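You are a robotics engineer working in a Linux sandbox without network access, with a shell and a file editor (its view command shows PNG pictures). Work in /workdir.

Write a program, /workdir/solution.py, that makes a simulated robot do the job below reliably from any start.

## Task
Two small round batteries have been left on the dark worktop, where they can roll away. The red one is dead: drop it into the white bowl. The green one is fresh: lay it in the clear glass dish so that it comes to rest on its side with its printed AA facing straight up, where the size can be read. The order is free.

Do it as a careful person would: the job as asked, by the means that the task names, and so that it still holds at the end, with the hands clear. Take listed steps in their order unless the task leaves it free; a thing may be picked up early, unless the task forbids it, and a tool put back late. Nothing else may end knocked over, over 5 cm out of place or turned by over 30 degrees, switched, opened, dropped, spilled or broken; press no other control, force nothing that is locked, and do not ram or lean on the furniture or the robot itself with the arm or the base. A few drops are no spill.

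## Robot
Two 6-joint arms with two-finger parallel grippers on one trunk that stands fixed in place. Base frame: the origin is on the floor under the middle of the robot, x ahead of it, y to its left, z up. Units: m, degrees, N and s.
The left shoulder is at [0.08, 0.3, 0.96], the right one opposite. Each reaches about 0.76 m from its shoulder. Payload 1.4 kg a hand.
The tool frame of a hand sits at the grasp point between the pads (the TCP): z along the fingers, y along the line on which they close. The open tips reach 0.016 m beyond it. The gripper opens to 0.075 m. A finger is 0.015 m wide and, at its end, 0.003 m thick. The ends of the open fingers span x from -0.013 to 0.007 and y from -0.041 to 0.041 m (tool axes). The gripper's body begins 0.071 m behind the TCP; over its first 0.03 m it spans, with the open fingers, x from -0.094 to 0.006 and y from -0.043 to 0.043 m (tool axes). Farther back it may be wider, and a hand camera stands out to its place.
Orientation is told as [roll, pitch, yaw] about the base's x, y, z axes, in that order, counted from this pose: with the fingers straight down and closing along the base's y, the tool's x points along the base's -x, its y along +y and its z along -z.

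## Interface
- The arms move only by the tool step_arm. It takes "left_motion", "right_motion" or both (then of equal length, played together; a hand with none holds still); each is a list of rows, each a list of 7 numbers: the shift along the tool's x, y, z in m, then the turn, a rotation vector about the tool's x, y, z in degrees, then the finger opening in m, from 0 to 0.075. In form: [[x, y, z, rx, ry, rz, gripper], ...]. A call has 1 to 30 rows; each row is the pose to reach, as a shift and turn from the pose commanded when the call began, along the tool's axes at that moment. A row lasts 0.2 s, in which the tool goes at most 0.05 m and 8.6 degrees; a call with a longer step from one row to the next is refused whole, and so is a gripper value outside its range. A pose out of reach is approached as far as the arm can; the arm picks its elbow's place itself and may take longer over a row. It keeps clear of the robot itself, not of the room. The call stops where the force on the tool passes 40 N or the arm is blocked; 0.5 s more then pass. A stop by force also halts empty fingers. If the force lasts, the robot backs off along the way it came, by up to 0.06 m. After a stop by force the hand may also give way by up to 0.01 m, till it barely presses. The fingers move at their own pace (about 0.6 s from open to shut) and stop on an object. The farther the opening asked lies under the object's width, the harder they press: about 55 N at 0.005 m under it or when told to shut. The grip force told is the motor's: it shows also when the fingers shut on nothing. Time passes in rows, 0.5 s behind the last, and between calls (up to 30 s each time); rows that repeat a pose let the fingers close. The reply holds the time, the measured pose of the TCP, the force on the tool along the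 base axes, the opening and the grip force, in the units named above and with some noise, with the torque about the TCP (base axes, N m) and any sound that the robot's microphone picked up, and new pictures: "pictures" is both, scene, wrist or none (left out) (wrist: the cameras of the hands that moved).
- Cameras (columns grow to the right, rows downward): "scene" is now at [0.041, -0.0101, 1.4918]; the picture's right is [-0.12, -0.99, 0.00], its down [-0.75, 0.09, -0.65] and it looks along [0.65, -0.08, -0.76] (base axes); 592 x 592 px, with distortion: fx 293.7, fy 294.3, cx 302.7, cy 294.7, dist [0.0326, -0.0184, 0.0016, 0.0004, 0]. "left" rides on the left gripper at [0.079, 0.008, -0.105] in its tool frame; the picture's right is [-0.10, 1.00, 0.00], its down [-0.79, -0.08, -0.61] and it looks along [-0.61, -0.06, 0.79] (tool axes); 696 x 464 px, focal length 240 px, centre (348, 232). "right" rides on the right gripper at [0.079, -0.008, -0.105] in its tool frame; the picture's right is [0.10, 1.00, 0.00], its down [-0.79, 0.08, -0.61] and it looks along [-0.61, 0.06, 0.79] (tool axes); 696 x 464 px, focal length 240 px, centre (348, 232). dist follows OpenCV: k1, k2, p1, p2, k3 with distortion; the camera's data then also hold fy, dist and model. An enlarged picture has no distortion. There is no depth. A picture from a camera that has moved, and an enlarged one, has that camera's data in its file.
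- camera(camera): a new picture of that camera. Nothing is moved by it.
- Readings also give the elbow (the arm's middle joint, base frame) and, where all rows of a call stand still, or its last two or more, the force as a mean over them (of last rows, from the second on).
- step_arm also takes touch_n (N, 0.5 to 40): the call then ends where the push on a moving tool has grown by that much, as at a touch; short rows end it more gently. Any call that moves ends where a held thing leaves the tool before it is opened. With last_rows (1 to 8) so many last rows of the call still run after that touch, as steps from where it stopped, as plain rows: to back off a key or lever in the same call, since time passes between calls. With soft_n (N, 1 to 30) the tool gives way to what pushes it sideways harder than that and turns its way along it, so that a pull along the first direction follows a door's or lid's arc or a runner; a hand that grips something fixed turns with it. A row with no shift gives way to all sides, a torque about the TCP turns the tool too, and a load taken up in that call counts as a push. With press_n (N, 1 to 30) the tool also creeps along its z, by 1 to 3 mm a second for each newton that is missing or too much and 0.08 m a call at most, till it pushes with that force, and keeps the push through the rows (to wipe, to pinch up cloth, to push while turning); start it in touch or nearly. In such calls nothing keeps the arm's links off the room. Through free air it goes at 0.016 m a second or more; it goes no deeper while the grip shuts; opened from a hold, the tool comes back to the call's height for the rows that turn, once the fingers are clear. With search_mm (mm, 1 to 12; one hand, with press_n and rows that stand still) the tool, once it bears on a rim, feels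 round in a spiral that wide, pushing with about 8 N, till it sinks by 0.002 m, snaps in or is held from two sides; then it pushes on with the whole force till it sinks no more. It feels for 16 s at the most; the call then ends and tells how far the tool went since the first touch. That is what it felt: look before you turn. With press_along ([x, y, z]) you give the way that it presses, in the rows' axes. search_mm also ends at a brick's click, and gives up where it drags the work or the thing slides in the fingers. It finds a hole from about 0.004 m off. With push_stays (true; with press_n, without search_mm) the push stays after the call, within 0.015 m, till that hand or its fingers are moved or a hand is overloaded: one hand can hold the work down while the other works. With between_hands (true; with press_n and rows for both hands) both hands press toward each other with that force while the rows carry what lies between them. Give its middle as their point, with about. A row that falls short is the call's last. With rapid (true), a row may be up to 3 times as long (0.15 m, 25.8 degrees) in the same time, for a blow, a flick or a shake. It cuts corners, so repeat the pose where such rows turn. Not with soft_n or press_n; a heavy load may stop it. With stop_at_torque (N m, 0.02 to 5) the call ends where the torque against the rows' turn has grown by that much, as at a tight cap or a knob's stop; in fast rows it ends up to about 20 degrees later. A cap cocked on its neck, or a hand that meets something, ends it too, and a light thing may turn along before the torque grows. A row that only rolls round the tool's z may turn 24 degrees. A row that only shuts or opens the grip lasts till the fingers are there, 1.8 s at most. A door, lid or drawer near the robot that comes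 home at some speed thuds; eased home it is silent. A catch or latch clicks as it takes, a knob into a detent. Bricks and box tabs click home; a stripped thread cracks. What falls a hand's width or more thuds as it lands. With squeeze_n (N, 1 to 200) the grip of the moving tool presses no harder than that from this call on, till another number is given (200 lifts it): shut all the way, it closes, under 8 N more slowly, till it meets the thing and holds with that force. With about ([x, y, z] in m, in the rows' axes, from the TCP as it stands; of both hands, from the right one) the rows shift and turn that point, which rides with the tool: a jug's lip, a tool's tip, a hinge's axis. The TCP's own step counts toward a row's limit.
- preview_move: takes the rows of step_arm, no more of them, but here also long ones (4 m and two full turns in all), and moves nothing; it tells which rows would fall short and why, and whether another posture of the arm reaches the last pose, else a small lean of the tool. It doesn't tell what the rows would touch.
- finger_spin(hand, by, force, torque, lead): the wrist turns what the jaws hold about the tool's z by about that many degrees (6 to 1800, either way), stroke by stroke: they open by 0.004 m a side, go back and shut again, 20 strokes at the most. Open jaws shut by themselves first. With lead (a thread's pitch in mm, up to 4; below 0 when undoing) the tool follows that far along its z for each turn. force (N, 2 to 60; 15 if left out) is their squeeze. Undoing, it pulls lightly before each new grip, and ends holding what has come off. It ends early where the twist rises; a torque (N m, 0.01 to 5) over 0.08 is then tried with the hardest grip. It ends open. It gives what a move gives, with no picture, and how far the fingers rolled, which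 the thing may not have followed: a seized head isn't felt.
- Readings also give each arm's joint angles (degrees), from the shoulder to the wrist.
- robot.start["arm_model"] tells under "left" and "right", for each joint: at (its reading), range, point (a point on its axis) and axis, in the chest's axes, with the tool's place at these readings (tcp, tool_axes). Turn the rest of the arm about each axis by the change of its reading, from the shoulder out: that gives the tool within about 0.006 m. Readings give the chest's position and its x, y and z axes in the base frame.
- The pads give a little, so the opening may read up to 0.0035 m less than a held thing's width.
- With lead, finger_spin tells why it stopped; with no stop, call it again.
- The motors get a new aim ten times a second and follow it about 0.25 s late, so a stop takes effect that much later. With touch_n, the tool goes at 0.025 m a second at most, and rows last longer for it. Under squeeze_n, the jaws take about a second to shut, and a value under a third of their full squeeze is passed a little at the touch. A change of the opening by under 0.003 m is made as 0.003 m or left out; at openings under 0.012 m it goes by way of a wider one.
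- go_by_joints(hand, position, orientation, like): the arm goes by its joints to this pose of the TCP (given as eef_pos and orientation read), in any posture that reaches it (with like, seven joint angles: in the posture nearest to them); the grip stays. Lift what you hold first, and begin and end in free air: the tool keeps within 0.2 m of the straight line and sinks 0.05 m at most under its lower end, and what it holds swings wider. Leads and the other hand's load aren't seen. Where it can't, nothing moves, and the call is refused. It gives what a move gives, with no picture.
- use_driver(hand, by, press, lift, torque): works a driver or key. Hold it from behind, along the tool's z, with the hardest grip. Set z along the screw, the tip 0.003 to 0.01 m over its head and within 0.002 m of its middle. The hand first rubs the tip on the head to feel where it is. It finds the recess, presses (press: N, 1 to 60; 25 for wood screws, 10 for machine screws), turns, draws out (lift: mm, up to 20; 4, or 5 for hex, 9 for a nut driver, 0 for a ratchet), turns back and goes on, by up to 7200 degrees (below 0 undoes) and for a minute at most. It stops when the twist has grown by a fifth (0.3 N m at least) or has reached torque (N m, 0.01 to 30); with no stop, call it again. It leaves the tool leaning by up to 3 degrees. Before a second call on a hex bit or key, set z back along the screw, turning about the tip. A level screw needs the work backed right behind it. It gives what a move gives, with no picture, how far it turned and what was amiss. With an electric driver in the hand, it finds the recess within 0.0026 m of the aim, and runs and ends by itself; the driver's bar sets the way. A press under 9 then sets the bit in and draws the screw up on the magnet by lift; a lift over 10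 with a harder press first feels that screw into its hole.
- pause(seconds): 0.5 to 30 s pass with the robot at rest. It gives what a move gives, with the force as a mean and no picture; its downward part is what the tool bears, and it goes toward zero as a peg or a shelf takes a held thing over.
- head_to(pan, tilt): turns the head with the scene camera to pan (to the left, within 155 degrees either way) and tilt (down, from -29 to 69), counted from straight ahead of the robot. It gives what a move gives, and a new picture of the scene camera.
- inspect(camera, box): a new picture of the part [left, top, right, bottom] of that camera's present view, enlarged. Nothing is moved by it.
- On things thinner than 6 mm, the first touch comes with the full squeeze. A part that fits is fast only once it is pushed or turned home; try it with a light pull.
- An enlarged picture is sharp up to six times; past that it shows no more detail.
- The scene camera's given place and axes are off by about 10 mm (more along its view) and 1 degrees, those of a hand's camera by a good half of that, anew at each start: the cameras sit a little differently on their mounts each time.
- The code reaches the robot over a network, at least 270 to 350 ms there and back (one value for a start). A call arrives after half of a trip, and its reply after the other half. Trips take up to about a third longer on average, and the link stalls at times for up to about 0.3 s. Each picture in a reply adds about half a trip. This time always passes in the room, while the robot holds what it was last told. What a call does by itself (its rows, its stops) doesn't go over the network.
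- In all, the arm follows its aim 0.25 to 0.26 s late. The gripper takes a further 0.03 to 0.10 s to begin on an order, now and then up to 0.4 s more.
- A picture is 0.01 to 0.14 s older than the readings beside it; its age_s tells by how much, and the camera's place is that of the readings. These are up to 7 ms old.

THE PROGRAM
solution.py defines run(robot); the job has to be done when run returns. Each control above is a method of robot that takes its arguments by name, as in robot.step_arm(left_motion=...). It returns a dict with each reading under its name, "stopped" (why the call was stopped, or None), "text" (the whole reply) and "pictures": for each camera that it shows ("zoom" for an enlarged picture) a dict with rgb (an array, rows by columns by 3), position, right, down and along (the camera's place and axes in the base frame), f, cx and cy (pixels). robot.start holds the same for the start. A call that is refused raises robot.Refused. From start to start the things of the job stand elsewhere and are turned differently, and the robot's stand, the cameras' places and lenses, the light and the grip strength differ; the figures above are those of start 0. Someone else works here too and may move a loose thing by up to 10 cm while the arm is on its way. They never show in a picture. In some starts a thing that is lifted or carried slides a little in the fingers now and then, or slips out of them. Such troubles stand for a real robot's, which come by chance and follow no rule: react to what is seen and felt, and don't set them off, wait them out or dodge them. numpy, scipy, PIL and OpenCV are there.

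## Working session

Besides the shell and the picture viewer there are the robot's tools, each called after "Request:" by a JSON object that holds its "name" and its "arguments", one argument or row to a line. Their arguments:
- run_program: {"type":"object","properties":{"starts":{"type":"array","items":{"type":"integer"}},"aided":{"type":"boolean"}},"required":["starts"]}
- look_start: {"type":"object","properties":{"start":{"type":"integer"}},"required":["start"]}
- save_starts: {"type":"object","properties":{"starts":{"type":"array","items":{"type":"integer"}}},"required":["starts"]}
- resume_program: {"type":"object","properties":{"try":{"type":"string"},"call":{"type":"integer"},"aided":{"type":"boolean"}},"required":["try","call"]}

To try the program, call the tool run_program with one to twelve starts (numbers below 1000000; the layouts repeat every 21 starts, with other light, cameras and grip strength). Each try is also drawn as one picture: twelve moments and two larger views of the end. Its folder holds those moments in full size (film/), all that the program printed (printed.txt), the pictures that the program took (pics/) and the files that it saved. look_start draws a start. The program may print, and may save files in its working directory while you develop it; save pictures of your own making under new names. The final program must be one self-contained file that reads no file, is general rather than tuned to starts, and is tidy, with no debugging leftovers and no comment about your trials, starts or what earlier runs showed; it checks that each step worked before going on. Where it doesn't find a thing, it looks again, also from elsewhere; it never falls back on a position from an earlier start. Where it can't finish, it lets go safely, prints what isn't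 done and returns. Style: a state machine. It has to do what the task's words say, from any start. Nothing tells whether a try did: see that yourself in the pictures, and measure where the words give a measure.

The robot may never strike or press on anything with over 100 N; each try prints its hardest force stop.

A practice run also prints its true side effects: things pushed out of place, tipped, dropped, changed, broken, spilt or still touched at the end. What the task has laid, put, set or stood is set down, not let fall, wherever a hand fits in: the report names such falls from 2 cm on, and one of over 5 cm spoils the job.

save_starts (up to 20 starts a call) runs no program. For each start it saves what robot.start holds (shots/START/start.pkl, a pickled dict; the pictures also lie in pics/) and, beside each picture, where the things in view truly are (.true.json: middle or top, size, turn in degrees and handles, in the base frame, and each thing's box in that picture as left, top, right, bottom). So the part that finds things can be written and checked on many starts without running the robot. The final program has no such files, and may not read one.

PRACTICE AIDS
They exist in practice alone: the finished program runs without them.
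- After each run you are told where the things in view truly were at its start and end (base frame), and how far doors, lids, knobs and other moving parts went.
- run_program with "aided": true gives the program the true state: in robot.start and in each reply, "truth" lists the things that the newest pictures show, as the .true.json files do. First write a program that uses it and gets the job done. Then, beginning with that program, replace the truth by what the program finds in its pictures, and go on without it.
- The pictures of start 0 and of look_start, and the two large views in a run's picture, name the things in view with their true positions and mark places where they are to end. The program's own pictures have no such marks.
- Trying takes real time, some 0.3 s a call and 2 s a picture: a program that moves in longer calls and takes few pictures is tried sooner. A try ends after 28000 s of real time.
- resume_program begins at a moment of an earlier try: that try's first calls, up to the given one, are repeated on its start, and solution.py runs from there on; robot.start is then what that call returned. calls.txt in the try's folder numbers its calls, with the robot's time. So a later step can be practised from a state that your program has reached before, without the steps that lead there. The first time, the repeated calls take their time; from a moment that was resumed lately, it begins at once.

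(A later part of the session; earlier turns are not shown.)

Request:
{"name": "run_program", "arguments": {
  "starts": [507,509,512,516,521,522],
  "aided": true
}}

```text
start 507: the program ran to its end; ended at 1081 s after 548 calls; force stops 0; side effects: none; picture: runs/032_start507/film.png
truly, at the start (base frame, m): aa battery middle [0.439, 0.058, 0.912], turned 58.0 degrees; glass dish top [0.486, -0.189, 0.91], turned 147.0 degrees; aa battery middle [0.603, 0.15, 0.912], turned -36.0 degrees; bowl top [0.516, 0.284, 0.912], turned 140.0 degrees; glass dish middle [0.486, -0.189, 0.928], turned 147.0 degrees; white breakfast bowl middle [0.516, 0.284, 0.936], turned 140.0 degrees; coffee tally sheet middle [0.56, -0.425, 0.905], its own corners [[0.421, -0.325, 0.905], [0.429, -0.535, 0.905], [0.699, -0.525, 0.905], [0.691, -0.315, 0.906]], 100% lying open; pen middle [0.578, -0.399, 0.909], turned -165.0 degrees; red onion middle [0.497, -0.617, 0.963], turned -50.0 degrees; oven temperature dial middle [0.369, 0.68, 0.805], turned to -0.0 degrees (shut 0.0, open 260.0); red onion middle [0.464, -0.662, 0.947], turned 155.0 degrees; yellow onion middle [0.564, -0.619, 0.946], turned -81.0 degrees; cutlery drawer middle [0.618, 0.035, 0.792], slid to 0.0 (shut 0.0, open 0.44); red onion middle [0.525, -0.658, 0.938], turned -7.0 degrees; drip grid middle [0.723, -0.225, 0.925], turned -90.0 degrees; mild coffee pod middle [0.667, -0.062, 0.922], turned 176.0 degrees
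truly, at the end (base frame, m): aa battery middle [0.49, -0.185, 0.917], turned -89.0 degrees; glass dish top [0.486, -0.189, 0.91], turned 147.0 degrees; aa battery middle [0.518, 0.283, 0.919], turned 1.0 degrees; bowl top [0.516, 0.284, 0.912], turned 141.0 degrees; red onion middle [0.497, -0.617, 0.963], turned -50.0 degrees; red onion middle [0.464, -0.662, 0.947], turned 155.0 degrees; white breakfast bowl middle [0.516, 0.284, 0.936], turned 141.0 degrees; red onion middle [0.463, -0.709, 0.986], turned -152.0 degrees; coffee tally sheet middle [0.56, -0.425, 0.905], its own corners [[0.421, -0.325, 0.905], [0.429, -0.535, 0.905], [0.699, -0.525, 0.905], [0.691, -0.315, 0.906]], 100% lying open; red onion middle [0.525, -0.658, 0.938], turned -7.0 degrees; red onion middle [0.526, -0.694, 0.985], turned 141.0 degrees; yellow onion middle [0.564, -0.619, 0.946], turned -81.0 degrees; pen middle [0.578, -0.399, 0.909], turned -165.0 degrees; yellow onion middle [0.442, -0.74, 0.939], turned -176.0 degrees; red onion middle [0.498, -0.709, 0.937], turned -118.0 degrees; glass dish middle [0.486, -0.189, 0.928], turned 147.0 degrees
truly, parts that move: oven temperature dial turns from 0 (shut) to 260 (open) degrees: -0 at the start, -0 to -0 on the way, -0 at the end; cutlery drawer slides from 0 (shut) to 440 (open) mm: 0 at the start, 0 to 0 on the way, 0 at the end; pod chamber lid turns from 0 (shut) to 85 (open) degrees: -0 at the start, -0 to -0 on the way, -0 at the end; large cup key slides from 0 (shut) to 3 (open) mm: -0 at the start, -0 to -0 on the way, -0 at the end; small cup key slides from 0 (shut) to 3 (open) mm: -0 at the start, -0 to -0 on the way, -0 at the end; pan drawer slides from 0 (shut) to 440 (open) mm: 0 at the start, 0 to 0 on the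 way, 0 at the end
calls 548 plans 17 done True True roll 5.9 ['SPOIL red white bowl r 0.06 at -124 skew 89 awk 18.7 by 180 0.148', 'SPOIL red white bowl r 0.059 at -124 skew 89 awk 18.7 by 180 0.148', 'PUSHED True', 'PUSHED True', 'FAIL red grasp 1229', 'loose [ 6.3 -0.4 11.7]', 'FAIL red release 1315', 'SPOIL green white bowl r 0.083 at -80 skew -42 awk 12.9 by 0 0.168', 'SPOIL green white bowl r 0.083 at -79 skew -42 awk 12.8 by 0 0.168', 'PUSHED True', 'loose [ 4.  -0.2  6. ]', 'loose [ 3.9 -0.2  6.2]', 'loose [ 6.6 -0.2  8.6]', 'FAIL green release 1315', 'STOP stopped in row 8 (right hand): the held thing left the tool; the commanded pose is now the measured one []', 'LOST in carry']

start 509: the program ran to its end; ended at 1280 s after 546 calls; force stops 0; side effects: none; picture: runs/032_start509/film.png
truly, at the start (base frame, m): aa battery middle [0.52, 0.069, 0.912], turned 97.0 degrees; glass dish top [0.391, -0.175, 0.91], turned 136.0 degrees; aa battery middle [0.427, 0.06, 0.912], turned -165.0 degrees; bowl top [0.357, 0.184, 0.912], turned -3.0 degrees; white breakfast bowl middle [0.357, 0.184, 0.936], turned -3.0 degrees; red onion middle [0.447, -0.617, 0.963], turned -50.0 degrees; red onion middle [0.414, -0.662, 0.947], turned 155.0 degrees; red onion middle [0.413, -0.709, 0.986], turned -152.0 degrees; coffee tally sheet middle [0.51, -0.425, 0.905], its own corners [[0.371, -0.325, 0.905], [0.379, -0.535, 0.905], [0.649, -0.525, 0.905], [0.641, -0.315, 0.906]], 100% lying open; red onion middle [0.475, -0.658, 0.938], turned -7.0 degrees; yellow onion middle [0.514, -0.619, 0.946], turned -81.0 degrees; yellow onion middle [0.392, -0.74, 0.939], turned -176.0 degrees; pen middle [0.528, -0.399, 0.909], turned -165.0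 degrees; red onion middle [0.476, -0.694, 0.985], turned 141.0 degrees; red onion middle [0.448, -0.709, 0.937], turned -118.0 degrees; glass dish middle [0.391, -0.175, 0.928], turned 136.0 degrees
truly, at the end (base frame, m): aa battery middle [0.373, -0.187, 0.917], turned -25.0 degrees; glass dish top [0.391, -0.175, 0.91], turned 136.0 degrees; bowl top [0.357, 0.184, 0.912], turned -3.0 degrees; red onion middle [0.447, -0.617, 0.963], turned -50.0 degrees; red onion middle [0.414, -0.662, 0.947], turned 155.0 degrees; red onion middle [0.413, -0.709, 0.986], turned -152.0 degrees; coffee tally sheet middle [0.51, -0.425, 0.905], its own corners [[0.371, -0.325, 0.905], [0.379, -0.535, 0.905], [0.649, -0.525, 0.905], [0.641, -0.315, 0.906]], 100% lying open; red onion middle [0.475, -0.658, 0.938], turned -7.0 degrees; red onion middle [0.476, -0.694, 0.985], turned 141.0 degrees; white breakfast bowl middle [0.357, 0.184, 0.936], turned -3.0 degrees; yellow onion middle [0.392, -0.74, 0.939], turned -176.0 degrees; yellow onion middle [0.514, -0.619, 0.946], turned -81.0 degrees; red onion middle [0.448, -0.709, 0.937], turned -118.0 degrees; pen middle [0.528, -0.399, 0.909], turned -165.0 degrees; red onion middle [0.363, -0.789, 0.947], turned -106.0 degrees; red onion middle [0.444, -0.755, 0.967], turned -17.0 degrees
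truly, parts that move: pod chamber lid turns from 0 (shut) to 85 (open) degrees: -0 at the start, -0 to -0 on the way, -0 at the end; oven temperature dial turns from 0 (shut) to 260 (open) degrees: -0 at the start, -0 to -0 on the way, -0 at the end; large cup key slides from 0 (shut) to 3 (open) mm: -0 at the start, -0 to -0 on the way, -0 at the end; small cup key slides from 0 (shut) to 3 (open) mm: -0 at the start, -0 to -0 on the way, -0 at the end; cutlery drawer slides from 0 (shut) to 440 (open) mm: 0 at the start, 0 to 0 on the way, 0 at the end
calls 546 plans 15 done False True roll 7.4 ['SPOIL red white bowl r 0.059 at -40 skew 55 awk 13.2 by 270 0.088', 'SPOIL red white bowl r 0.059 at -40 skew 55 awk 13.2 by 270 0.088', 'PUSHED True', 'DRIFT [ 5. -4.  9.]', 'loose [-0.1 -0.2  6.7]', 'FAIL red approach 1193', 'FAIL red approach 1193', 'FAIL red approach 1193', 'FAIL red approach 1193', 'FAIL red approach 1193', 'FAIL red approach 1193', 'FAIL red approach 1193']

start 512: the program ran to its end; ended at 598 s after 293 calls; force stops 0; side effects: none; picture: runs/032_start512/film.png
truly, at the start (base frame, m): aa battery middle [0.545, 0.012, 0.912], turned 155.0 degrees; glass dish top [0.431, -0.216, 0.91], turned -25.0 degrees; aa battery middle [0.471, -0.004, 0.912], turned 130.0 degrees; bowl top [0.391, 0.125, 0.912], turned 96.0 degrees; white breakfast bowl middle [0.391, 0.125, 0.936], turned 96.0 degrees; coffee tally sheet middle [0.51, -0.525, 0.905], its own corners [[0.371, -0.425, 0.905], [0.379, -0.635, 0.905], [0.649, -0.625, 0.905], [0.641, -0.415, 0.906]], 100% lying open; pen middle [0.528, -0.499, 0.909], turned -165.0 degrees; red onion middle [0.447, -0.717, 0.963], turned -50.0 degrees; glass dish middle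 [0.431, -0.216, 0.928], turned -25.0 degrees; red onion middle [0.414, -0.762, 0.947], turned 155.0 degrees; oven temperature dial middle [0.319, 0.58, 0.805], turned to -0.0 degrees (shut 0.0, open 260.0); yellow onion middle [0.514, -0.719, 0.946], turned -81.0 degrees; red onion middle [0.413, -0.809, 0.986], turned -152.0 degrees; red onion middle [0.475, -0.758, 0.938], turned -7.0 degrees; red onion middle [0.476, -0.794, 0.985], turned 141.0 degrees; red onion middle [0.448, -0.809, 0.937], turned -118.0 degrees
truly, at the end (base frame, m): aa battery middle [0.442, -0.217, 0.917], turned 30.0 degrees; glass dish top [0.432, -0.218, 0.91], turned -24.0 degrees; aa battery middle [0.388, 0.124, 0.919], turned 45.0 degrees; bowl top [0.391, 0.125, 0.912], turned 95.0 degrees; coffee tally sheet middle [0.51, -0.525, 0.905], its own corners [[0.371, -0.425, 0.905], [0.379, -0.635, 0.905], [0.649, -0.625, 0.905], [0.641, -0.415, 0.906]], 100% lying open; pen middle [0.528, -0.499, 0.909], turned -165.0 degrees; oven temperature dial middle [0.319, 0.58, 0.805], turned to -0.0 degrees (shut 0.0, open 260.0); glass dish middle [0.432, -0.218, 0.928], turned -24.0 degrees; red onion middle [0.447, -0.717, 0.963], turned -50.0 degrees; red onion middle [0.414, -0.762, 0.947], turned 155.0 degrees; yellow onion middle [0.514, -0.719, 0.946], turned -81.0 degrees; white breakfast bowl middle [0.391, 0.125, 0.936], turned 95.0 degrees; red onion middle [0.413, -0.809, 0.986], turned -152.0 degrees; red onion middle [0.476, -0.794, 0.985], turned 141.0 degrees; pod chamber lid middle [0.679, -0.325, 1.132], turned to -0.0 degrees (shut 0.0, open 85.0); yellow onion middle [0.392, -0.84, 0.939], turned -176.0 degrees
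truly, parts that move: oven temperature dial turns from 0 (shut) to 260 (open) degrees: -0 at the start, -0 to -0 on the way, -0 at the end; pod chamber lid turns from 0 (shut) to 85 (open) degrees: -0 at the start, -0 to -0 on the way, -0 at the end; small cup key slides from 0 (shut) to 3 (open) mm: -0 at the start, -0 to -0 on the way, -0 at the end; cutlery drawer slides from 0 (shut) to 440 (open) mm: 0 at the start, 0 to 0 on the way, 0 at the end; pan drawer slides from 0 (shut) to 440 (open) mm: 0 at the start, 0 to 0 on the way, 0 at the end
calls 293 plans 8 done True True roll 5.4 ['SPOIL red white bowl r 0.074 at -69 skew 19 awk 14.4 by 0 0.08', 'SPOIL red white bowl r 0.074 at -69 skew 19 awk 14.4 by 0 0.08', 'PUSHED True', 'PUSHED True', 'SPOIL green white bowl r 0.07 at -59 skew 34 awk 17.8 by 0 0.128', 'PUSHED True']

start 516: the program ran to its end; ended at 1448 s after 518 calls; force stops 0; side effects: none; picture: runs/032_start516/film.png
truly, at the start (base frame, m): aa battery middle [0.469, 0.098, 0.912], turned 15.0 degrees; glass dish top [0.488, -0.306, 0.91], turned -58.0 degrees; aa battery middle [0.476, -0.018, 0.912], turned -145.0 degrees; bowl top [0.47, 0.221, 0.912], turned 28.0 degrees; white breakfast bowl middle [0.47, 0.221, 0.936], turned 28.0 degrees; coffee tally sheet middle [0.51, -0.475, 0.905], its own corners [[0.371, -0.375, 0.905], [0.379, -0.585, 0.905], [0.649, -0.575, 0.905], [0.641, -0.365, 0.906]], 100% lying open; red onion middle [0.447, -0.667, 0.963], turned -50.0 degrees; glass dish middle [0.488, -0.306, 0.928], turned -58.0 degrees; red onion middle [0.414, -0.712, 0.947], turned 155.0 degrees; pen middle [0.528, -0.449, 0.909], turned -165.0 degrees; red onion middle [0.413, -0.759, 0.986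], turned -152.0 degrees; yellow onion middle [0.514, -0.669, 0.946], turned -81.0 degrees; red onion middle [0.475, -0.708, 0.938], turned -7.0 degrees; red onion middle [0.476, -0.744, 0.985], turned 141.0 degrees; yellow onion middle [0.392, -0.79, 0.939], turned -176.0 degrees; red onion middle [0.448, -0.759, 0.937], turned -118.0 degrees
truly, at the end (base frame, m): aa battery middle [0.433, 0.107, 0.912], turned 22.0 degrees; glass dish top [0.488, -0.306, 0.91], turned -58.0 degrees; aa battery middle [0.467, 0.225, 0.919], turned -105.0 degrees; bowl top [0.47, 0.221, 0.912], turned 28.0 degrees; red onion middle [0.447, -0.667, 0.963], turned -50.0 degrees; coffee tally sheet middle [0.51, -0.475, 0.905], its own corners [[0.371, -0.375, 0.905], [0.379, -0.585, 0.905], [0.649, -0.575, 0.905], [0.641, -0.365, 0.906]], 100% lying open; red onion middle [0.414, -0.712, 0.947], turned 155.0 degrees; pen middle [0.528, -0.449, 0.909], turned -165.0 degrees; glass dish middle [0.488, -0.306, 0.928], turned -58.0 degrees; red onion middle [0.413, -0.759, 0.986], turned -152.0 degrees; yellow onion middle [0.514, -0.669, 0.946], turned -81.0 degrees; oven temperature dial middle [0.319, 0.63, 0.805], turned to -0.0 degrees (shut 0.0, open 260.0); red onion middle [0.475, -0.708, 0.938], turned -7.0 degrees; red onion middle [0.476, -0.744, 0.985], turned 141.0 degrees; white breakfast bowl middle [0.47, 0.221, 0.936], turned 28.0 degrees; yellow onion middle [0.392, -0.79, 0.939], turned -176.0 degrees
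truly, parts that move: oven temperature dial turns from 0 (shut) to 260 (open) degrees: -0 at the start, -0 to -0 on the way, -0 at the end; pod chamber lid turns from 0 (shut) to 85 (open) degrees: -0 at the start, -0 to -0 on the way, -0 at the end; small cup key slides from 0 (shut) to 3 (open) mm: -0 at the start, -0 to -0 on the way, -0 at the end; cutlery drawer slides from 0 (shut) to 440 (open) mm: 0 at the start, 0 to 0 on the way, 0 at the end; large cup key slides from 0 (shut) to 3 (open) mm: -0 at the start, -0 to -0 on the way, -0 at the end; pan drawer slides from 0 (shut) to 440 (open) mm: 0 at the start, 0 to 0 on the way, 0 at the end
calls 518 plans 45 done True False roll 149.6 ['FAIL red grasp 1229', 'SPOIL green white bowl r 0.061 at -109 skew -56 awk 15.4 by 90 0.068', 'PUSHED True', 'PUSHED True', 'PUSHED True', 'STOP stopped in row 3 (left hand): the held thing left the tool; the commanded pose is now the measured one []', 'LOST in carry', 'MOVED white bowl [0.468 0.232] [0.446 0.214]', 'MOVED white bowl [0.468 0.232] [0.452 0.214]', 'MOVED white bowl [0.468 0.232] [0.45  0.212]', 'MOVED white bowl [0.468 0.232] [0.446 0.214]', 'MOVED white bowl [0.468 0.232] [0.446 0.214]', 'MOVED white bowl [0.468 0.232] [0.45  0.216]', 'MOVED white bowl [0.466 0.232] [0.452 0.214]', 'MOVED white bowl [0.468 0.232] [0.45  0.212]', 'MOVED white bowl [0.468 0.232] [0.448 0.216]', 'MOVED white bowl [0.468 0.232] [0.448 0.216]', 'MOVED white bowl [0.466 0.232] [0.448 0.216]', 'MOVED white bowl [0.468 0.232] [0.448 0.216]', 'MOVED white bowl [0.468 0.232] [0.452 0.214]', 'MOVED white bowl [0.468 0.232] [0.448 0.216]', 'MOVED white bowl [0.468 0.232] [0.448 0.216]', 'MOVED white bowl [0.468 0.232] [0.446 0.218]', 'MOVED white bowl [0.468 0.232] [0.446 0.216]', 'MOVED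 white bowl [0.468 0.232] [0.45  0.216]', 'MOVED white bowl [0.468 0.232] [0.446 0.214]', 'MOVED white bowl [0.468 0.232] [0.448 0.218]', 'MOVED white bowl [0.468 0.232] [0.448 0.216]', 'MOVED white bowl [0.468 0.232] [0.448 0.216]', 'MOVED white bowl [0.468 0.232] [0.45  0.216]', 'MOVED white bowl [0.468 0.232] [0.448 0.218]', 'MOVED white bowl [0.468 0.232] [0.446 0.218]', 'MOVED white bowl [0.468 0.232] [0.45  0.218]', 'MOVED white bowl [0.468 0.232] [0.448 0.218]', 'MOVED white bowl [0.468 0.232] [0.448 0.218]', 'MOVED white bowl [0.468 0.232] [0.448 0.218]', 'MOVED white bowl [0.468 0.232] [0.452 0.214]', 'MOVED white bowl [0.468 0.232] [0.446 0.218]', 'MOVED white bowl [0.468 0.232] [0.448 0.218]', 'MOVED white bowl [0.468 0.232] [0.452 0.216]', 'MOVED white bowl [0.468 0.232] [0.45  0.216]', 'MOVED white bowl [0.468 0.232] [0.452 0.216]', 'MOVED white bowl [0.468 0.232] [0.45  0.218]', 'MOVED white bowl [0.468 0.232] [0.448 0.218]']

start 521: the program ran to its end; ended at 490 s after 237 calls; force stops 0; side effects: none; picture: runs/032_start521/film.png
truly, at the start (base frame, m): aa battery middle [0.439, 0.028, 0.912], turned 15.0 degrees; glass dish top [0.545, -0.272, 0.91], turned 78.0 degrees; aa battery middle [0.484, -0.034, 0.912], turned -164.0 degrees; bowl top [0.503, 0.21, 0.912], turned -10.0 degrees; white breakfast bowl middle [0.503, 0.21, 0.936], turned -10.0 degrees; glass dish middle [0.545, -0.272, 0.928], turned 78.0 degrees; coffee tally sheet middle [0.56, -0.475, 0.905], its own corners [[0.421, -0.375, 0.905], [0.429, -0.585, 0.905], [0.699, -0.575, 0.905], [0.691, -0.365, 0.906]], 100% lying open; pen middle [0.578, -0.449, 0.909], turned -165.0 degrees; oven temperature dial middle [0.369, 0.63, 0.805], turned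 to -0.0 degrees (shut 0.0, open 260.0); mild coffee pod middle [0.667, -0.112, 0.922], turned 176.0 degrees; red onion middle [0.497, -0.667, 0.963], turned -50.0 degrees; drip grid middle [0.723, -0.275, 0.925], turned -90.0 degrees; cutlery drawer middle [0.618, -0.015, 0.792], slid to 0.0 (shut 0.0, open 0.44); mild coffee pod middle [0.666, -0.057, 0.922], turned 178.0 degrees; yellow onion middle [0.564, -0.669, 0.946], turned -81.0 degrees
truly, at the end (base frame, m): aa battery middle [0.572, -0.261, 0.917], turned 90.0 degrees; glass dish top [0.546, -0.269, 0.91], turned 78.0 degrees; aa battery middle [0.501, 0.204, 0.919], turned -102.0 degrees; bowl top [0.503, 0.21, 0.912], turned -10.0 degrees; red onion middle [0.497, -0.667, 0.963], turned -50.0 degrees; coffee tally sheet middle [0.56, -0.475, 0.905], its own corners [[0.421, -0.375, 0.905], [0.429, -0.585, 0.905], [0.699, -0.575, 0.905], [0.691, -0.365, 0.906]], 100% lying open; red onion middle [0.464, -0.712, 0.947], turned 155.0 degrees; pen middle [0.578, -0.449, 0.909], turned -165.0 degrees; glass dish middle [0.546, -0.269, 0.928], turned 78.0 degrees; white breakfast bowl middle [0.503, 0.21, 0.936], turned -10.0 degrees; oven temperature dial middle [0.369, 0.63, 0.805], turned to -0.0 degrees (shut 0.0, open 260.0); red onion middle [0.463, -0.759, 0.986], turned -152.0 degrees; yellow onion middle [0.564, -0.669, 0.946], turned -81.0 degrees; red onion middle [0.525, -0.708, 0.938], turned -7.0 degrees; red onion middle [0.526, -0.744, 0.985], turned 141.0 degrees; red onion middle [0.498, -0.759, 0.937], turned -118.0 degrees
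truly, parts that move: oven temperature dial turns from 0 (shut) to 260 (open) degrees: -0 at the start, -0 to -0 on the way, -0 at the end; cutlery drawer slides from 0 (shut) to 440 (open) mm: 0 at the start, 0 to 0 on the way, 0 at the end; pod chamber lid turns from 0 (shut) to 85 (open) degrees: -0 at the start, -0 to -0 on the way, -0 at the end; small cup key slides from 0 (shut) to 3 (open) mm: -0 at the start, -0 to -0 on the way, -0 at the end; large cup key slides from 0 (shut) to 3 (open) mm: -0 at the start, -0 to -0 on the way, -0 at the end; pan drawer slides from 0 (shut) to 440 (open) mm: 0 at the start, 0 to 0 on the way, 0 at the end
calls 237 plans 8 done True True roll 4.0 ['SPOIL red glass dish r 0.094 at 103 skew -87 awk 18.9 by 90 0.152', 'SPOIL red glass dish r 0.092 at 104 skew -87 awk 17.4 by 90 0.152', 'PUSHED True']

start 522: the program ran to its end; ended at 1552 s after 653 calls; force stops 0; side effects: none; picture: runs/032_start522/film.png
truly, at the start (base frame, m): aa battery middle [0.48, -0.027, 0.912], turned 83.0 degrees; glass dish top [0.549, -0.277, 0.91], turned -21.0 degrees; aa battery middle [0.519, 0.071, 0.912], turned -131.0 degrees; bowl top [0.539, 0.203, 0.912], turned 159.0 degrees; glass dish middle [0.549, -0.277, 0.928], turned -21.0 degrees; white breakfast bowl middle [0.539, 0.203, 0.936], turned 159.0 degrees; coffee tally sheet middle [0.56, -0.475, 0.905], its own corners [[0.421, -0.375, 0.905], [0.429, -0.585, 0.905], [0.699, -0.575, 0.905], [0.691, -0.365, 0.906]], 100% lying open; pen middle [0.578, -0.449, 0.909], turned -165.0 degrees; oven temperature dial middle [0.369, 0.63, 0.805], turned to -0.0 degrees (shut 0.0, open 260.0); mild coffee pod middle [0.667, -0.112, 0.922], turned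 176.0 degrees; drip grid middle [0.723, -0.275, 0.925], turned -90.0 degrees; red onion middle [0.497, -0.667, 0.963], turned -50.0 degrees; cutlery drawer middle [0.618, -0.015, 0.792], slid to 0.0 (shut 0.0, open 0.44); mild coffee pod middle [0.666, -0.057, 0.922], turned 178.0 degrees; red onion middle [0.464, -0.712, 0.947], turned 155.0 degrees
truly, at the end (base frame, m): aa battery middle [0.549, -0.271, 0.917], turned -90.0 degrees; glass dish top [0.549, -0.276, 0.91], turned -22.0 degrees; aa battery middle [0.577, 0.159, 0.912], turned -113.0 degrees; bowl top [0.539, 0.203, 0.912], turned 160.0 degrees; oven temperature dial middle [0.369, 0.63, 0.805], turned to -0.0 degrees (shut 0.0, open 260.0); red onion middle [0.497, -0.667, 0.963], turned -50.0 degrees; coffee tally sheet middle [0.56, -0.475, 0.905], its own corners [[0.421, -0.375, 0.905], [0.429, -0.585, 0.905], [0.699, -0.575, 0.905], [0.691, -0.365, 0.906]], 100% lying open; glass dish middle [0.549, -0.276, 0.928], turned -22.0 degrees; pen middle [0.578, -0.449, 0.909], turned -165.0 degrees; red onion middle [0.464, -0.712, 0.947], turned 155.0 degrees; red onion middle [0.463, -0.759, 0.986], turned -152.0 degrees; yellow onion middle [0.564, -0.669, 0.946], turned -81.0 degrees; red onion middle [0.525, -0.708, 0.938], turned -7.0 degrees; red onion middle [0.526, -0.744, 0.985], turned 141.0 degrees; yellow onion middle [0.442, -0.79, 0.939], turned -176.0 degrees; red onion middle [0.498, -0.759, 0.937], turned -118.0 degrees
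truly, parts that move: oven temperature dial turns from 0 (shut) to 260 (open) degrees: -0 at the start, -0 to -0 on the way, -0 at the end; cutlery drawer slides from 0 (shut) to 440 (open) mm: 0 at the start, 0 to 0 on the way, 0 at the end; pod chamber lid turns from 0 (shut) to 85 (open) degrees: -0 at the start, -0 to -0 on the way, -0 at the end; small cup key slides from 0 (shut) to 3 (open) mm: -0 at the start, -0 to -0 on the way, -0 at the end; large cup key slides from 0 (shut) to 3 (open) mm: -0 at the start, -0 to -0 on the way, -0 at the end
calls 653 plans 21 done True True roll 6.5 ['SPOIL red white bowl r 0.072 at -40 skew 89 awk inf by 180 0.112', 'SPOIL red white bowl r 0.072 at -40 skew 89 awk inf by 180 0.112', 'PUSHED True', 'FAIL red approach 1193', 'FAIL red approach 1193', 'FAIL red approach 1193', 'FAIL red approach 1193', 'FAIL red approach 1193', 'FAIL red approach 1193', 'FAIL red approach 1193', 'FAIL red approach 1193', 'FAIL red approach 1193', 'FAIL red approach 1193', 'FAIL red approach 1193', 'FAIL red approach 1193', 'FAIL red approach 1193']
```

```bash
cd /workdir; ls runs | tail -20; wc -l dev/p*.py; cat dev/build.sh
```

```text
028_start433
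028_start434
028_start435
028_start436
028_start437
028_start438
028_start439
028_start440
028_start446
028_start447
028_start453
029_start438
030_start438
031_start438
032_start507
032_start509
032_start512
032_start516
032_start521
032_start522
  118 dev/p1_base.py
  152 dev/p2_battery.py
   58 dev/p3_label.py
  109 dev/p4_vessel.py
  298 dev/p5_arm.py
  323 dev/p6_plan.py
  471 dev/p7_job.py
    7 dev/picmap.py
   36 dev/plan_test.py
   19 dev/pushes.py
 1591 total
#!/bin/bash
# usage: build.sh dev|final
cd /workdir
P="dev/p1_base.py dev/p2_battery.py dev/p3_label.py dev/p4_vessel.py dev/p5_arm.py dev/p6_plan.py dev/p7_job.py"
if [ "$1" = final ]; then cat $P | grep -v '# DEV$' > solution.py; else cat $P dev/debug.py > solution.py; fi
python3 -m py_compile solution.py && wc -l solution.py
```

```bash
cd /workdir/dev; cat p1_base.py p2*.py p3*.py
```

```text
"""Drops the red battery into the white bowl and lays the green one in the glass dish with its AA up.

The head camera surveys the worktop and a hand camera guides each grasp. The green battery is held by its
two ends, so that tilting the hand rolls it; where one tilt is not enough, it is set down and taken again.
A battery that lies too close to something to be grasped is first pushed into the open.
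"""
from collections import namedtuple
from dataclasses import dataclass
from enum import Enum, auto

import cv2
import numpy as np
from scipy import ndimage, stats
from scipy.optimize import least_squares
from scipy.spatial.transform import Rotation

UP = np.array([0.0, 0.0, 1.0])
FINGERS_DOWN = np.diag([-1.0, 1.0, -1.0])
SIDE = {"left": 1, "right": -1}

WORKTOP = 0.905                     # nominal height; each hand finds its own reading of it by sight and touch
RADIUS, HALF_LENGTH = 0.0071, 0.0252
SLEEVE = (-0.0142, 0.0243)          # coloured part, along the axis from the plus to the minus end


def unit(v):
    return v / np.linalg.norm(v, axis=-1, keepdims=True)


def wrap(angle):
    return (angle + 180.0) % 360.0 - 180.0


def heading(degrees):
    a = np.radians(degrees)
    return np.stack([np.cos(a), np.sin(a), 0 * a], -1)


def bearing(v):
    return np.degrees(np.arctan2(v[..., 1], v[..., 0]))


def roll_of(axis, face):
    """The angle about a lying battery's axis by which `face` is turned away from up."""
    return np.degrees(np.arctan2((np.cross(UP, face) * axis).sum(-1), face[..., 2]))


def turn(axis, degrees):
    return Rotation.from_rotvec(unit(np.asarray(axis, float)) * degrees, degrees=True).as_matrix()


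def turn_between(a, b):
    """The smallest rotation that takes direction a to direction b."""
    return Rotation.align_vectors([b], [a])[0].as_matrix()


def hand_axes(yaw, tilt, bank=0.0):
    """Tool axes: a positive tilt lowers the hand camera, and a bank slopes the closing line."""
    yaw, tilt, bank = np.broadcast_arrays(yaw, tilt, bank)
    angles = np.stack([yaw, bank, -tilt], -1).reshape(-1, 3)
    axes = Rotation.from_euler("ZXY", angles, degrees=True).as_matrix() @ FINGERS_DOWN
    return axes.reshape(yaw.shape + (3, 3))


def hand_angles(axes):
    yaw, bank, pitch = Rotation.from_matrix(axes @ FINGERS_DOWN).as_euler("ZXY", degrees=True)
    return np.array([yaw, -pitch, bank])


class View:
    """A picture together with its camera."""

    def __init__(self, picture):
        self.rgb = np.asarray(picture["rgb"], np.float32)
        self.position = np.array(picture["position"], float)
        axes = np.array([picture[k] for k in ("right", "down", "along")], float)
        self.axes = Rotation.from_matrix(axes).as_matrix()
        self.f = np.array([picture["f"], picture.get("fy", picture["f"])], float)
        self.centre = np.array([picture["cx"], picture["cy"]], float) - 0.5
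        self.dist = np.array(picture.get("dist", np.zeros(5)), float)
        self.size = np.array(self.rgb.shape[1::-1])

    def _distort(self, p):
        k1, k2, p1, p2, k3 = self.dist
        x, y = p[..., 0], p[..., 1]
        r2 = np.minimum(x * x + y * y, 3.0)
        gain = 1 + r2 * (k1 + r2 * (k2 + r2 * k3))
        return np.stack([x * gain + 2 * p1 * x * y + p2 * (r2 + 2 * x * x),
                         y * gain + 2 * p2 * x * y + p1 * (r2 + 2 * y * y)], -1)

    def project(self, points):
        local = (points - self.position) @ self.axes.T
        flat = local[..., :2] / np.maximum(local[..., 2:], 1e-3)
        return (self._distort(flat) if self.dist.any() else flat) * self.f + self.centre

    def ray(self, pixel):
        seen = (np.asarray(pixel, float) - self.centre) / self.f
        flat = seen.copy()
        for _ in range(8):
            flat += seen - self._distort(flat)
        return unit(np.concatenate([flat, np.ones_like(flat[..., :1])], -1) @ self.axes)

    def on_level(self, pixel, height):
        ray = self.ray(pixel)
        return self.position + ray * (height - self.position[2]) / np.minimum(ray[..., 2:], -1e-3)

    def shows(self, pixel, margin=0):
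        return ((pixel >= margin) & (pixel <= self.size - 1 - margin)).all(-1)


def zoom_box(pixel, frame, zoom):
    size = np.round(frame / zoom)
    corner = np.clip(np.round(pixel - size / 2), 0, frame - size)
    return [int(v) for v in (*corner, *(corner + size))]


def sample(image, pixel):
    return ndimage.map_coordinates(image, [pixel[..., 1], pixel[..., 0]], order=1, mode="nearest")


# ---------------------------------------------------------------- seeing a battery

class Battery:
    """A battery's middle, its axis from plus to minus, and where its AA faces (None if unseen)."""

    def __init__(self, centre, axis, face=None):
        self.centre, self.axis, self.face = centre, axis, face

    def roll(self):
        return roll_of(self.axis, self.face)

    def reversed(self):
        """The battery whose sleeve lies in the same place, but with plus and minus exchanged."""
        return Battery(self.centre + sum(SLEEVE) * self.axis, -self.axis)

    def spine(self):
        return self.centre + np.linspace(-HALF_LENGTH, HALF_LENGTH, 11)[:, None] * self.axis

    def surface(self, eye, along, around):
        """Barrel points; `around` counts in degrees from the side that faces the eye."""
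        front = eye - self.centre
        front = unit(front - self.axis * (front @ self.axis))
        along, around = np.broadcast_arrays(along, np.radians(around))
        normal = np.cos(around)[..., None] * front + np.sin(around)[..., None] * np.cross(self.axis, front)
        return self.centre + along[..., None] * self.axis + RADIUS * normal

    def outline(self, eye, count=14):
        """The border of the coloured sleeve as seen from the eye: two flanks and two arcs."""
        graze = np.degrees(np.arccos(min(0.9, RADIUS / np.linalg.norm(np.cross(eye - self.centre, self.axis)))))
        share = (np.arange(count) + 0.5) / count
        along, around = SLEEVE[0] + share * (SLEEVE[1] - SLEEVE[0]), (2 * share - 1) * graze
        same = np.ones(count)
        return self.surface(eye, np.array([along, same * SLEEVE[1], along[::-1], same * SLEEVE[0]]),
                            np.array([-graze * same, around, graze * same, -around]))


def colourfulness(view, colour):
    red, green, blue = np.moveaxis(view.rgb, -1, 0)
    return green - np.maximum(red, blue) if colour == "green" else red - np.maximum(green, blue)


def colour_blobs(view, colour, join):
    """Masks of the strongly coloured patches, the largest first."""
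    strength = cv2.GaussianBlur(colourfulness(view, colour), (0, 0), 0.6)
    share = strength / (cv2.GaussianBlur(view.rgb.max(-1), (0, 0), 0.6) + 10)
    mask = ((strength > 8) & (share > (0.13 if colour == "green" else 0.36))).astype(np.uint8)
    kernel = cv2.getStructuringElement(cv2.MORPH_ELLIPSE, (2 * join + 1,) * 2)
    count, labels, sizes, _ = cv2.connectedComponentsWithStats(cv2.morphologyEx(mask, cv2.MORPH_CLOSE, kernel))
    order = 1 + np.argsort(-sizes[1:count, cv2.CC_STAT_AREA])
    return [labels == k for k in order[:40] if sizes[k, cv2.CC_STAT_AREA] >= 5]


def moments(polygon):
    m = cv2.moments(np.asarray(polygon, np.float32).reshape(-1, 2))
    area = max(m["m00"], 1e-6)
    spread = np.array([m["mu20"], m["mu11"], m["mu11"], m["mu02"]]) / area ** 2
    return area, np.array([m["m10"], m["m01"]]) / area, spread


def guess_battery(view, blob, axes):
    """The pose, among the given axes, whose sleeve has the blob's size and shape."""
    area, middle, spread = moments(cv2.convexHull(np.argwhere(blob)[:, ::-1].astype(np.int32)))
    ray = view.ray(middle)
    sleeve_middle = view.position + 0.2 * ray
    shapes = []
    for axis in axes:
        trial = Battery(sleeve_middle - axis * np.mean(SLEEVE), axis)
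        shapes.append(moments(cv2.convexHull(
            view.project(trial.outline(view.position, 6)).reshape(-1, 2).astype(np.float32))))
    best = int(np.argmin([np.linalg.norm(shape[2] - spread) for shape in shapes]))
    distance = 0.2 * np.sqrt(shapes[best][0] / area)
    sleeve_middle = view.position + distance * ray + 0.2 * (ray - view.ray(shapes[best][1]))
    return Battery(sleeve_middle - axes[best] * np.mean(SLEEVE), axes[best])


def cap_contrast(view, battery):
    """How strongly stripes along the barrel show where the metal cap of the plus end should be."""
    across = RADIUS * unit(np.cross(battery.axis, view.position - battery.centre))
    points = (battery.centre + np.linspace(-0.0225, -0.016, 9)[:, None, None] * battery.axis
              + np.linspace(-1.5, 1.5, 13)[:, None] * across)
    profile = np.median(np.sqrt(sample(view.rgb.mean(-1), view.project(points)) + 5), 0)
    return np.log(np.abs(np.diff(profile, 2)).sum() + 0.01)


def edge_offsets(image, points, normals, reach):
    """How far along each normal the image falls most steeply, and by how much."""
    steps = np.arange(-reach - 1, reach + 1.1, 0.5)
    profile = sample(image, points[..., None, :] + steps[:, None] * normals[..., None, :])
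    fall = profile[..., :-2] - profile[..., 2:]
    peak = fall[..., 1:-1].argmax(-1)[..., None] + 1
    before, at, after = (np.take_along_axis(fall, peak + k, -1)[..., 0] for k in (-1, 0, 1))
    fine = np.clip((after - before) / np.maximum(2 * (2 * at - before - after), 1e-6), -0.5, 0.5)
    return steps[1:-1][peak[..., 0]] + 0.5 * fine, at


def fit_battery(view, colour, battery, level=None):
    """Snaps the sleeve's outline to the picture. Returns the pose and the share of outline that agrees.

    The axis is drawn towards lying level, and the middle towards the height `level` if given.
    The colour's bleeding past the true edge is fitted along with the pose.
    """
    strength = colourfulness(view, colour)
    radius = RADIUS * view.f[0] / np.linalg.norm(battery.centre - view.position)
    image = cv2.GaussianBlur(np.sqrt(np.maximum(strength, 0) + 6), (0, 0), 0.5 + radius / 60)
    noise = 0.25 + radius / 120
    for reach in (0.5, 0.3, 0.15, 0.1):
        points = view.project(battery.outline(view.position))
        tangents = unit(np.gradient(points, axis=1))
        normals = tangents[..., ::-1] * [1, -1]
        normals *= np.sign((normals[0, 0] @ (points[0, 0] - points[2, -1])))
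        offsets, falls = edge_offsets(image, points, normals, max(2.0, round(reach * radius)))
        edges = points + offsets[..., None] * normals
        weights = np.clip(falls / max(np.median(falls), 0.05), 0, 1) * view.shows(points, 2)
        start, sideways = battery, unit(np.cross(UP, battery.axis))

        def pose(x):
            return Battery(start.centre + 0.001 * x[:3], unit(start.axis + 0.02 * (x[3] * sideways + x[4] * UP)))

        def misses(x):
            return ((view.project(pose(x).outline(view.position)) - edges) * normals).sum(-1) + x[5]

        def residuals(x):
            miss = misses(x) / noise
            robust = np.sign(miss) * np.sqrt(np.log1p(miss ** 2)) * weights
            lying = pose(x).axis[2] / (0.05 if level is None else 0.005)
            height = 0.0 if level is None else (pose(x).centre[2] - level) / 0.001
            return np.r_[robust.ravel(), lying, height, x[5] / 0.3]

        x = least_squares(residuals, np.zeros(6), method="lm", max_nfev=120).x
        battery = pose(x)
    return battery, float(np.mean((np.abs(misses(x)) < 3 * noise) & (weights > 0.3) & (falls > 0.15)))


def sight_battery(view, colour, near, level=None, trust=0.25):
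    """The battery that best fits an enlarged picture, and the quality of the fit.

    `near` is the expected pose, tried beside the blobs; `trust` is its say in which end is which.
    """
    radius = RADIUS * view.f[0] / np.linalg.norm(near.centre - view.position)
    blobs = [blob for blob in colour_blobs(view, colour, int(radius / 4) + 1)[:3] if blob.sum() > 1.5 * radius ** 2]
    guesses = [guess_battery(view, blob, heading(np.arange(0.0, 180.0, 5.0))) for blob in blobs] + [near]
    best, best_quality = near, 0.0
    for guess in guesses:
        battery, quality = fit_battery(view, colour, guess, level)
        if VERBOSE: print("     fit", colour, np.round(battery.centre * 1000, 1), np.round(bearing(battery.axis), 1), np.round(battery.axis[2], 3), round(quality, 2), guess is near, "caps", round(cap_contrast(view, battery) - cap_contrast(view, battery.reversed()), 2))  # DEV
        if quality > best_quality and abs(battery.centre[2] - near.centre[2]) < 0.04:
            best, best_quality = battery, quality
        if best_quality > 0.8:
            break
    return max(best, best.reversed(), key=lambda b: cap_contrast(view, b) + trust * b.axis @ near.axis), best_quality


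ALONG = np.arange(-0.013, 0.023, 0.0002)
AROUND = np.arange(-70, 71)
OVERREAD = 3.2                      # degrees by which print on a barrel seen from its side reads as turned away


def label_pattern():
    """The white print on the unrolled sleeve: a row per degree, the AA's middle in row 180."""
    sheet = np.zeros((360, len(ALONG)), np.float32)

    def fill(corners, value):
        points = [((0.001 * mm - ALONG[0]) / 0.0002, 180 + degrees) for mm, degrees in corners]
        cv2.fillPoly(sheet, [np.int32(np.round(8 * np.array(points)))], value, shift=3)

    for middle in (-1.0, 4.6):
        fill([(middle - 2.6, 40), (middle - 1.6, -40), (middle + 1.6, -40), (middle + 2.6, 40)], 1)
        fill([(middle - 0.35, 14), (middle, -22), (middle + 0.35, 14)], 0)
        fill([(middle - 0.55, 40), (middle - 0.45, 29), (middle + 0.45, 29), (middle + 0.55, 40)], 0)
    spans = (-9.9, -8.9), (-8.2, -3.5), (-2.9, 0.9), (1.8, 5.9), (6.6, 10.5), (11.4, 15.4), (15.4, 19.8)
    for letter, span in zip("IONBURY", spans):
        glyph = cv2.putText(np.zeros((90, 90), np.uint8), letter, (10, 70), cv2.FONT_HERSHEY_SIMPLEX, 2, 1, 9)
        left, top, width, height = cv2.boundingRect(glyph)
        first, last = np.searchsorted(ALONG, 0.001 * np.array(span))
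        sheet[231:270, first:last] = cv2.resize(np.float32(glyph[top:top + height, left:left + width]),
                                                (int(last - first), 39), interpolation=cv2.INTER_AREA)
    return sheet


def lettering(sheet):
    """Keeps what changes along the barrel within a few millimetres, as print does and highlights do not."""
    return ndimage.gaussian_filter(sheet, (1.5, 1.5)) - ndimage.gaussian_filter(sheet, (1.5, 20))


LABEL = lettering(label_pattern())


def read_label(view, battery):
    """The direction in which the AA faces, and whether any print was seen.

    With no print in sight, the direction is the middle of those that would hide it.
    """
    pixel = view.project(battery.surface(view.position, ALONG, AROUND[:, None]))
    red, green = (sample(view.rgb[..., k], pixel) for k in (0, 1))
    greenness = np.clip((green - red) / (green + 10), 0, 1)
    plain = ndimage.gaussian_filter(np.percentile(greenness, 80, axis=1), 2)[:, None]
    weight = np.cos(np.radians(AROUND))[:, None] ** 2 * view.shows(pixel)
    seen = -lettering(greenness)
    angles = np.arange(-180, 180)
    expected = 0.8 * plain * LABEL[(180 + AROUND - angles[:, None]) % 360]
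    slid = np.stack([np.roll(seen, slide, 1) for slide in range(-6, 7, 2)], -1)
    match = np.tensordot(weight * expected, slid, 2).max(-1)
    gain = (2 * match - (weight * expected ** 2).sum((1, 2))) / (weight * plain ** 2).sum()
    printed = gain.max() > 0.0006
    angle = angles[gain.argmax()] if printed else 155.0
    angle -= OVERREAD * unit(np.cross(UP, battery.centre - view.position)) @ battery.axis
    if VERBOSE: print("label", angle, gain.max())  # DEV
    return unit(battery.surface(view.position, np.array(0.0), angle) - battery.centre), printed
```

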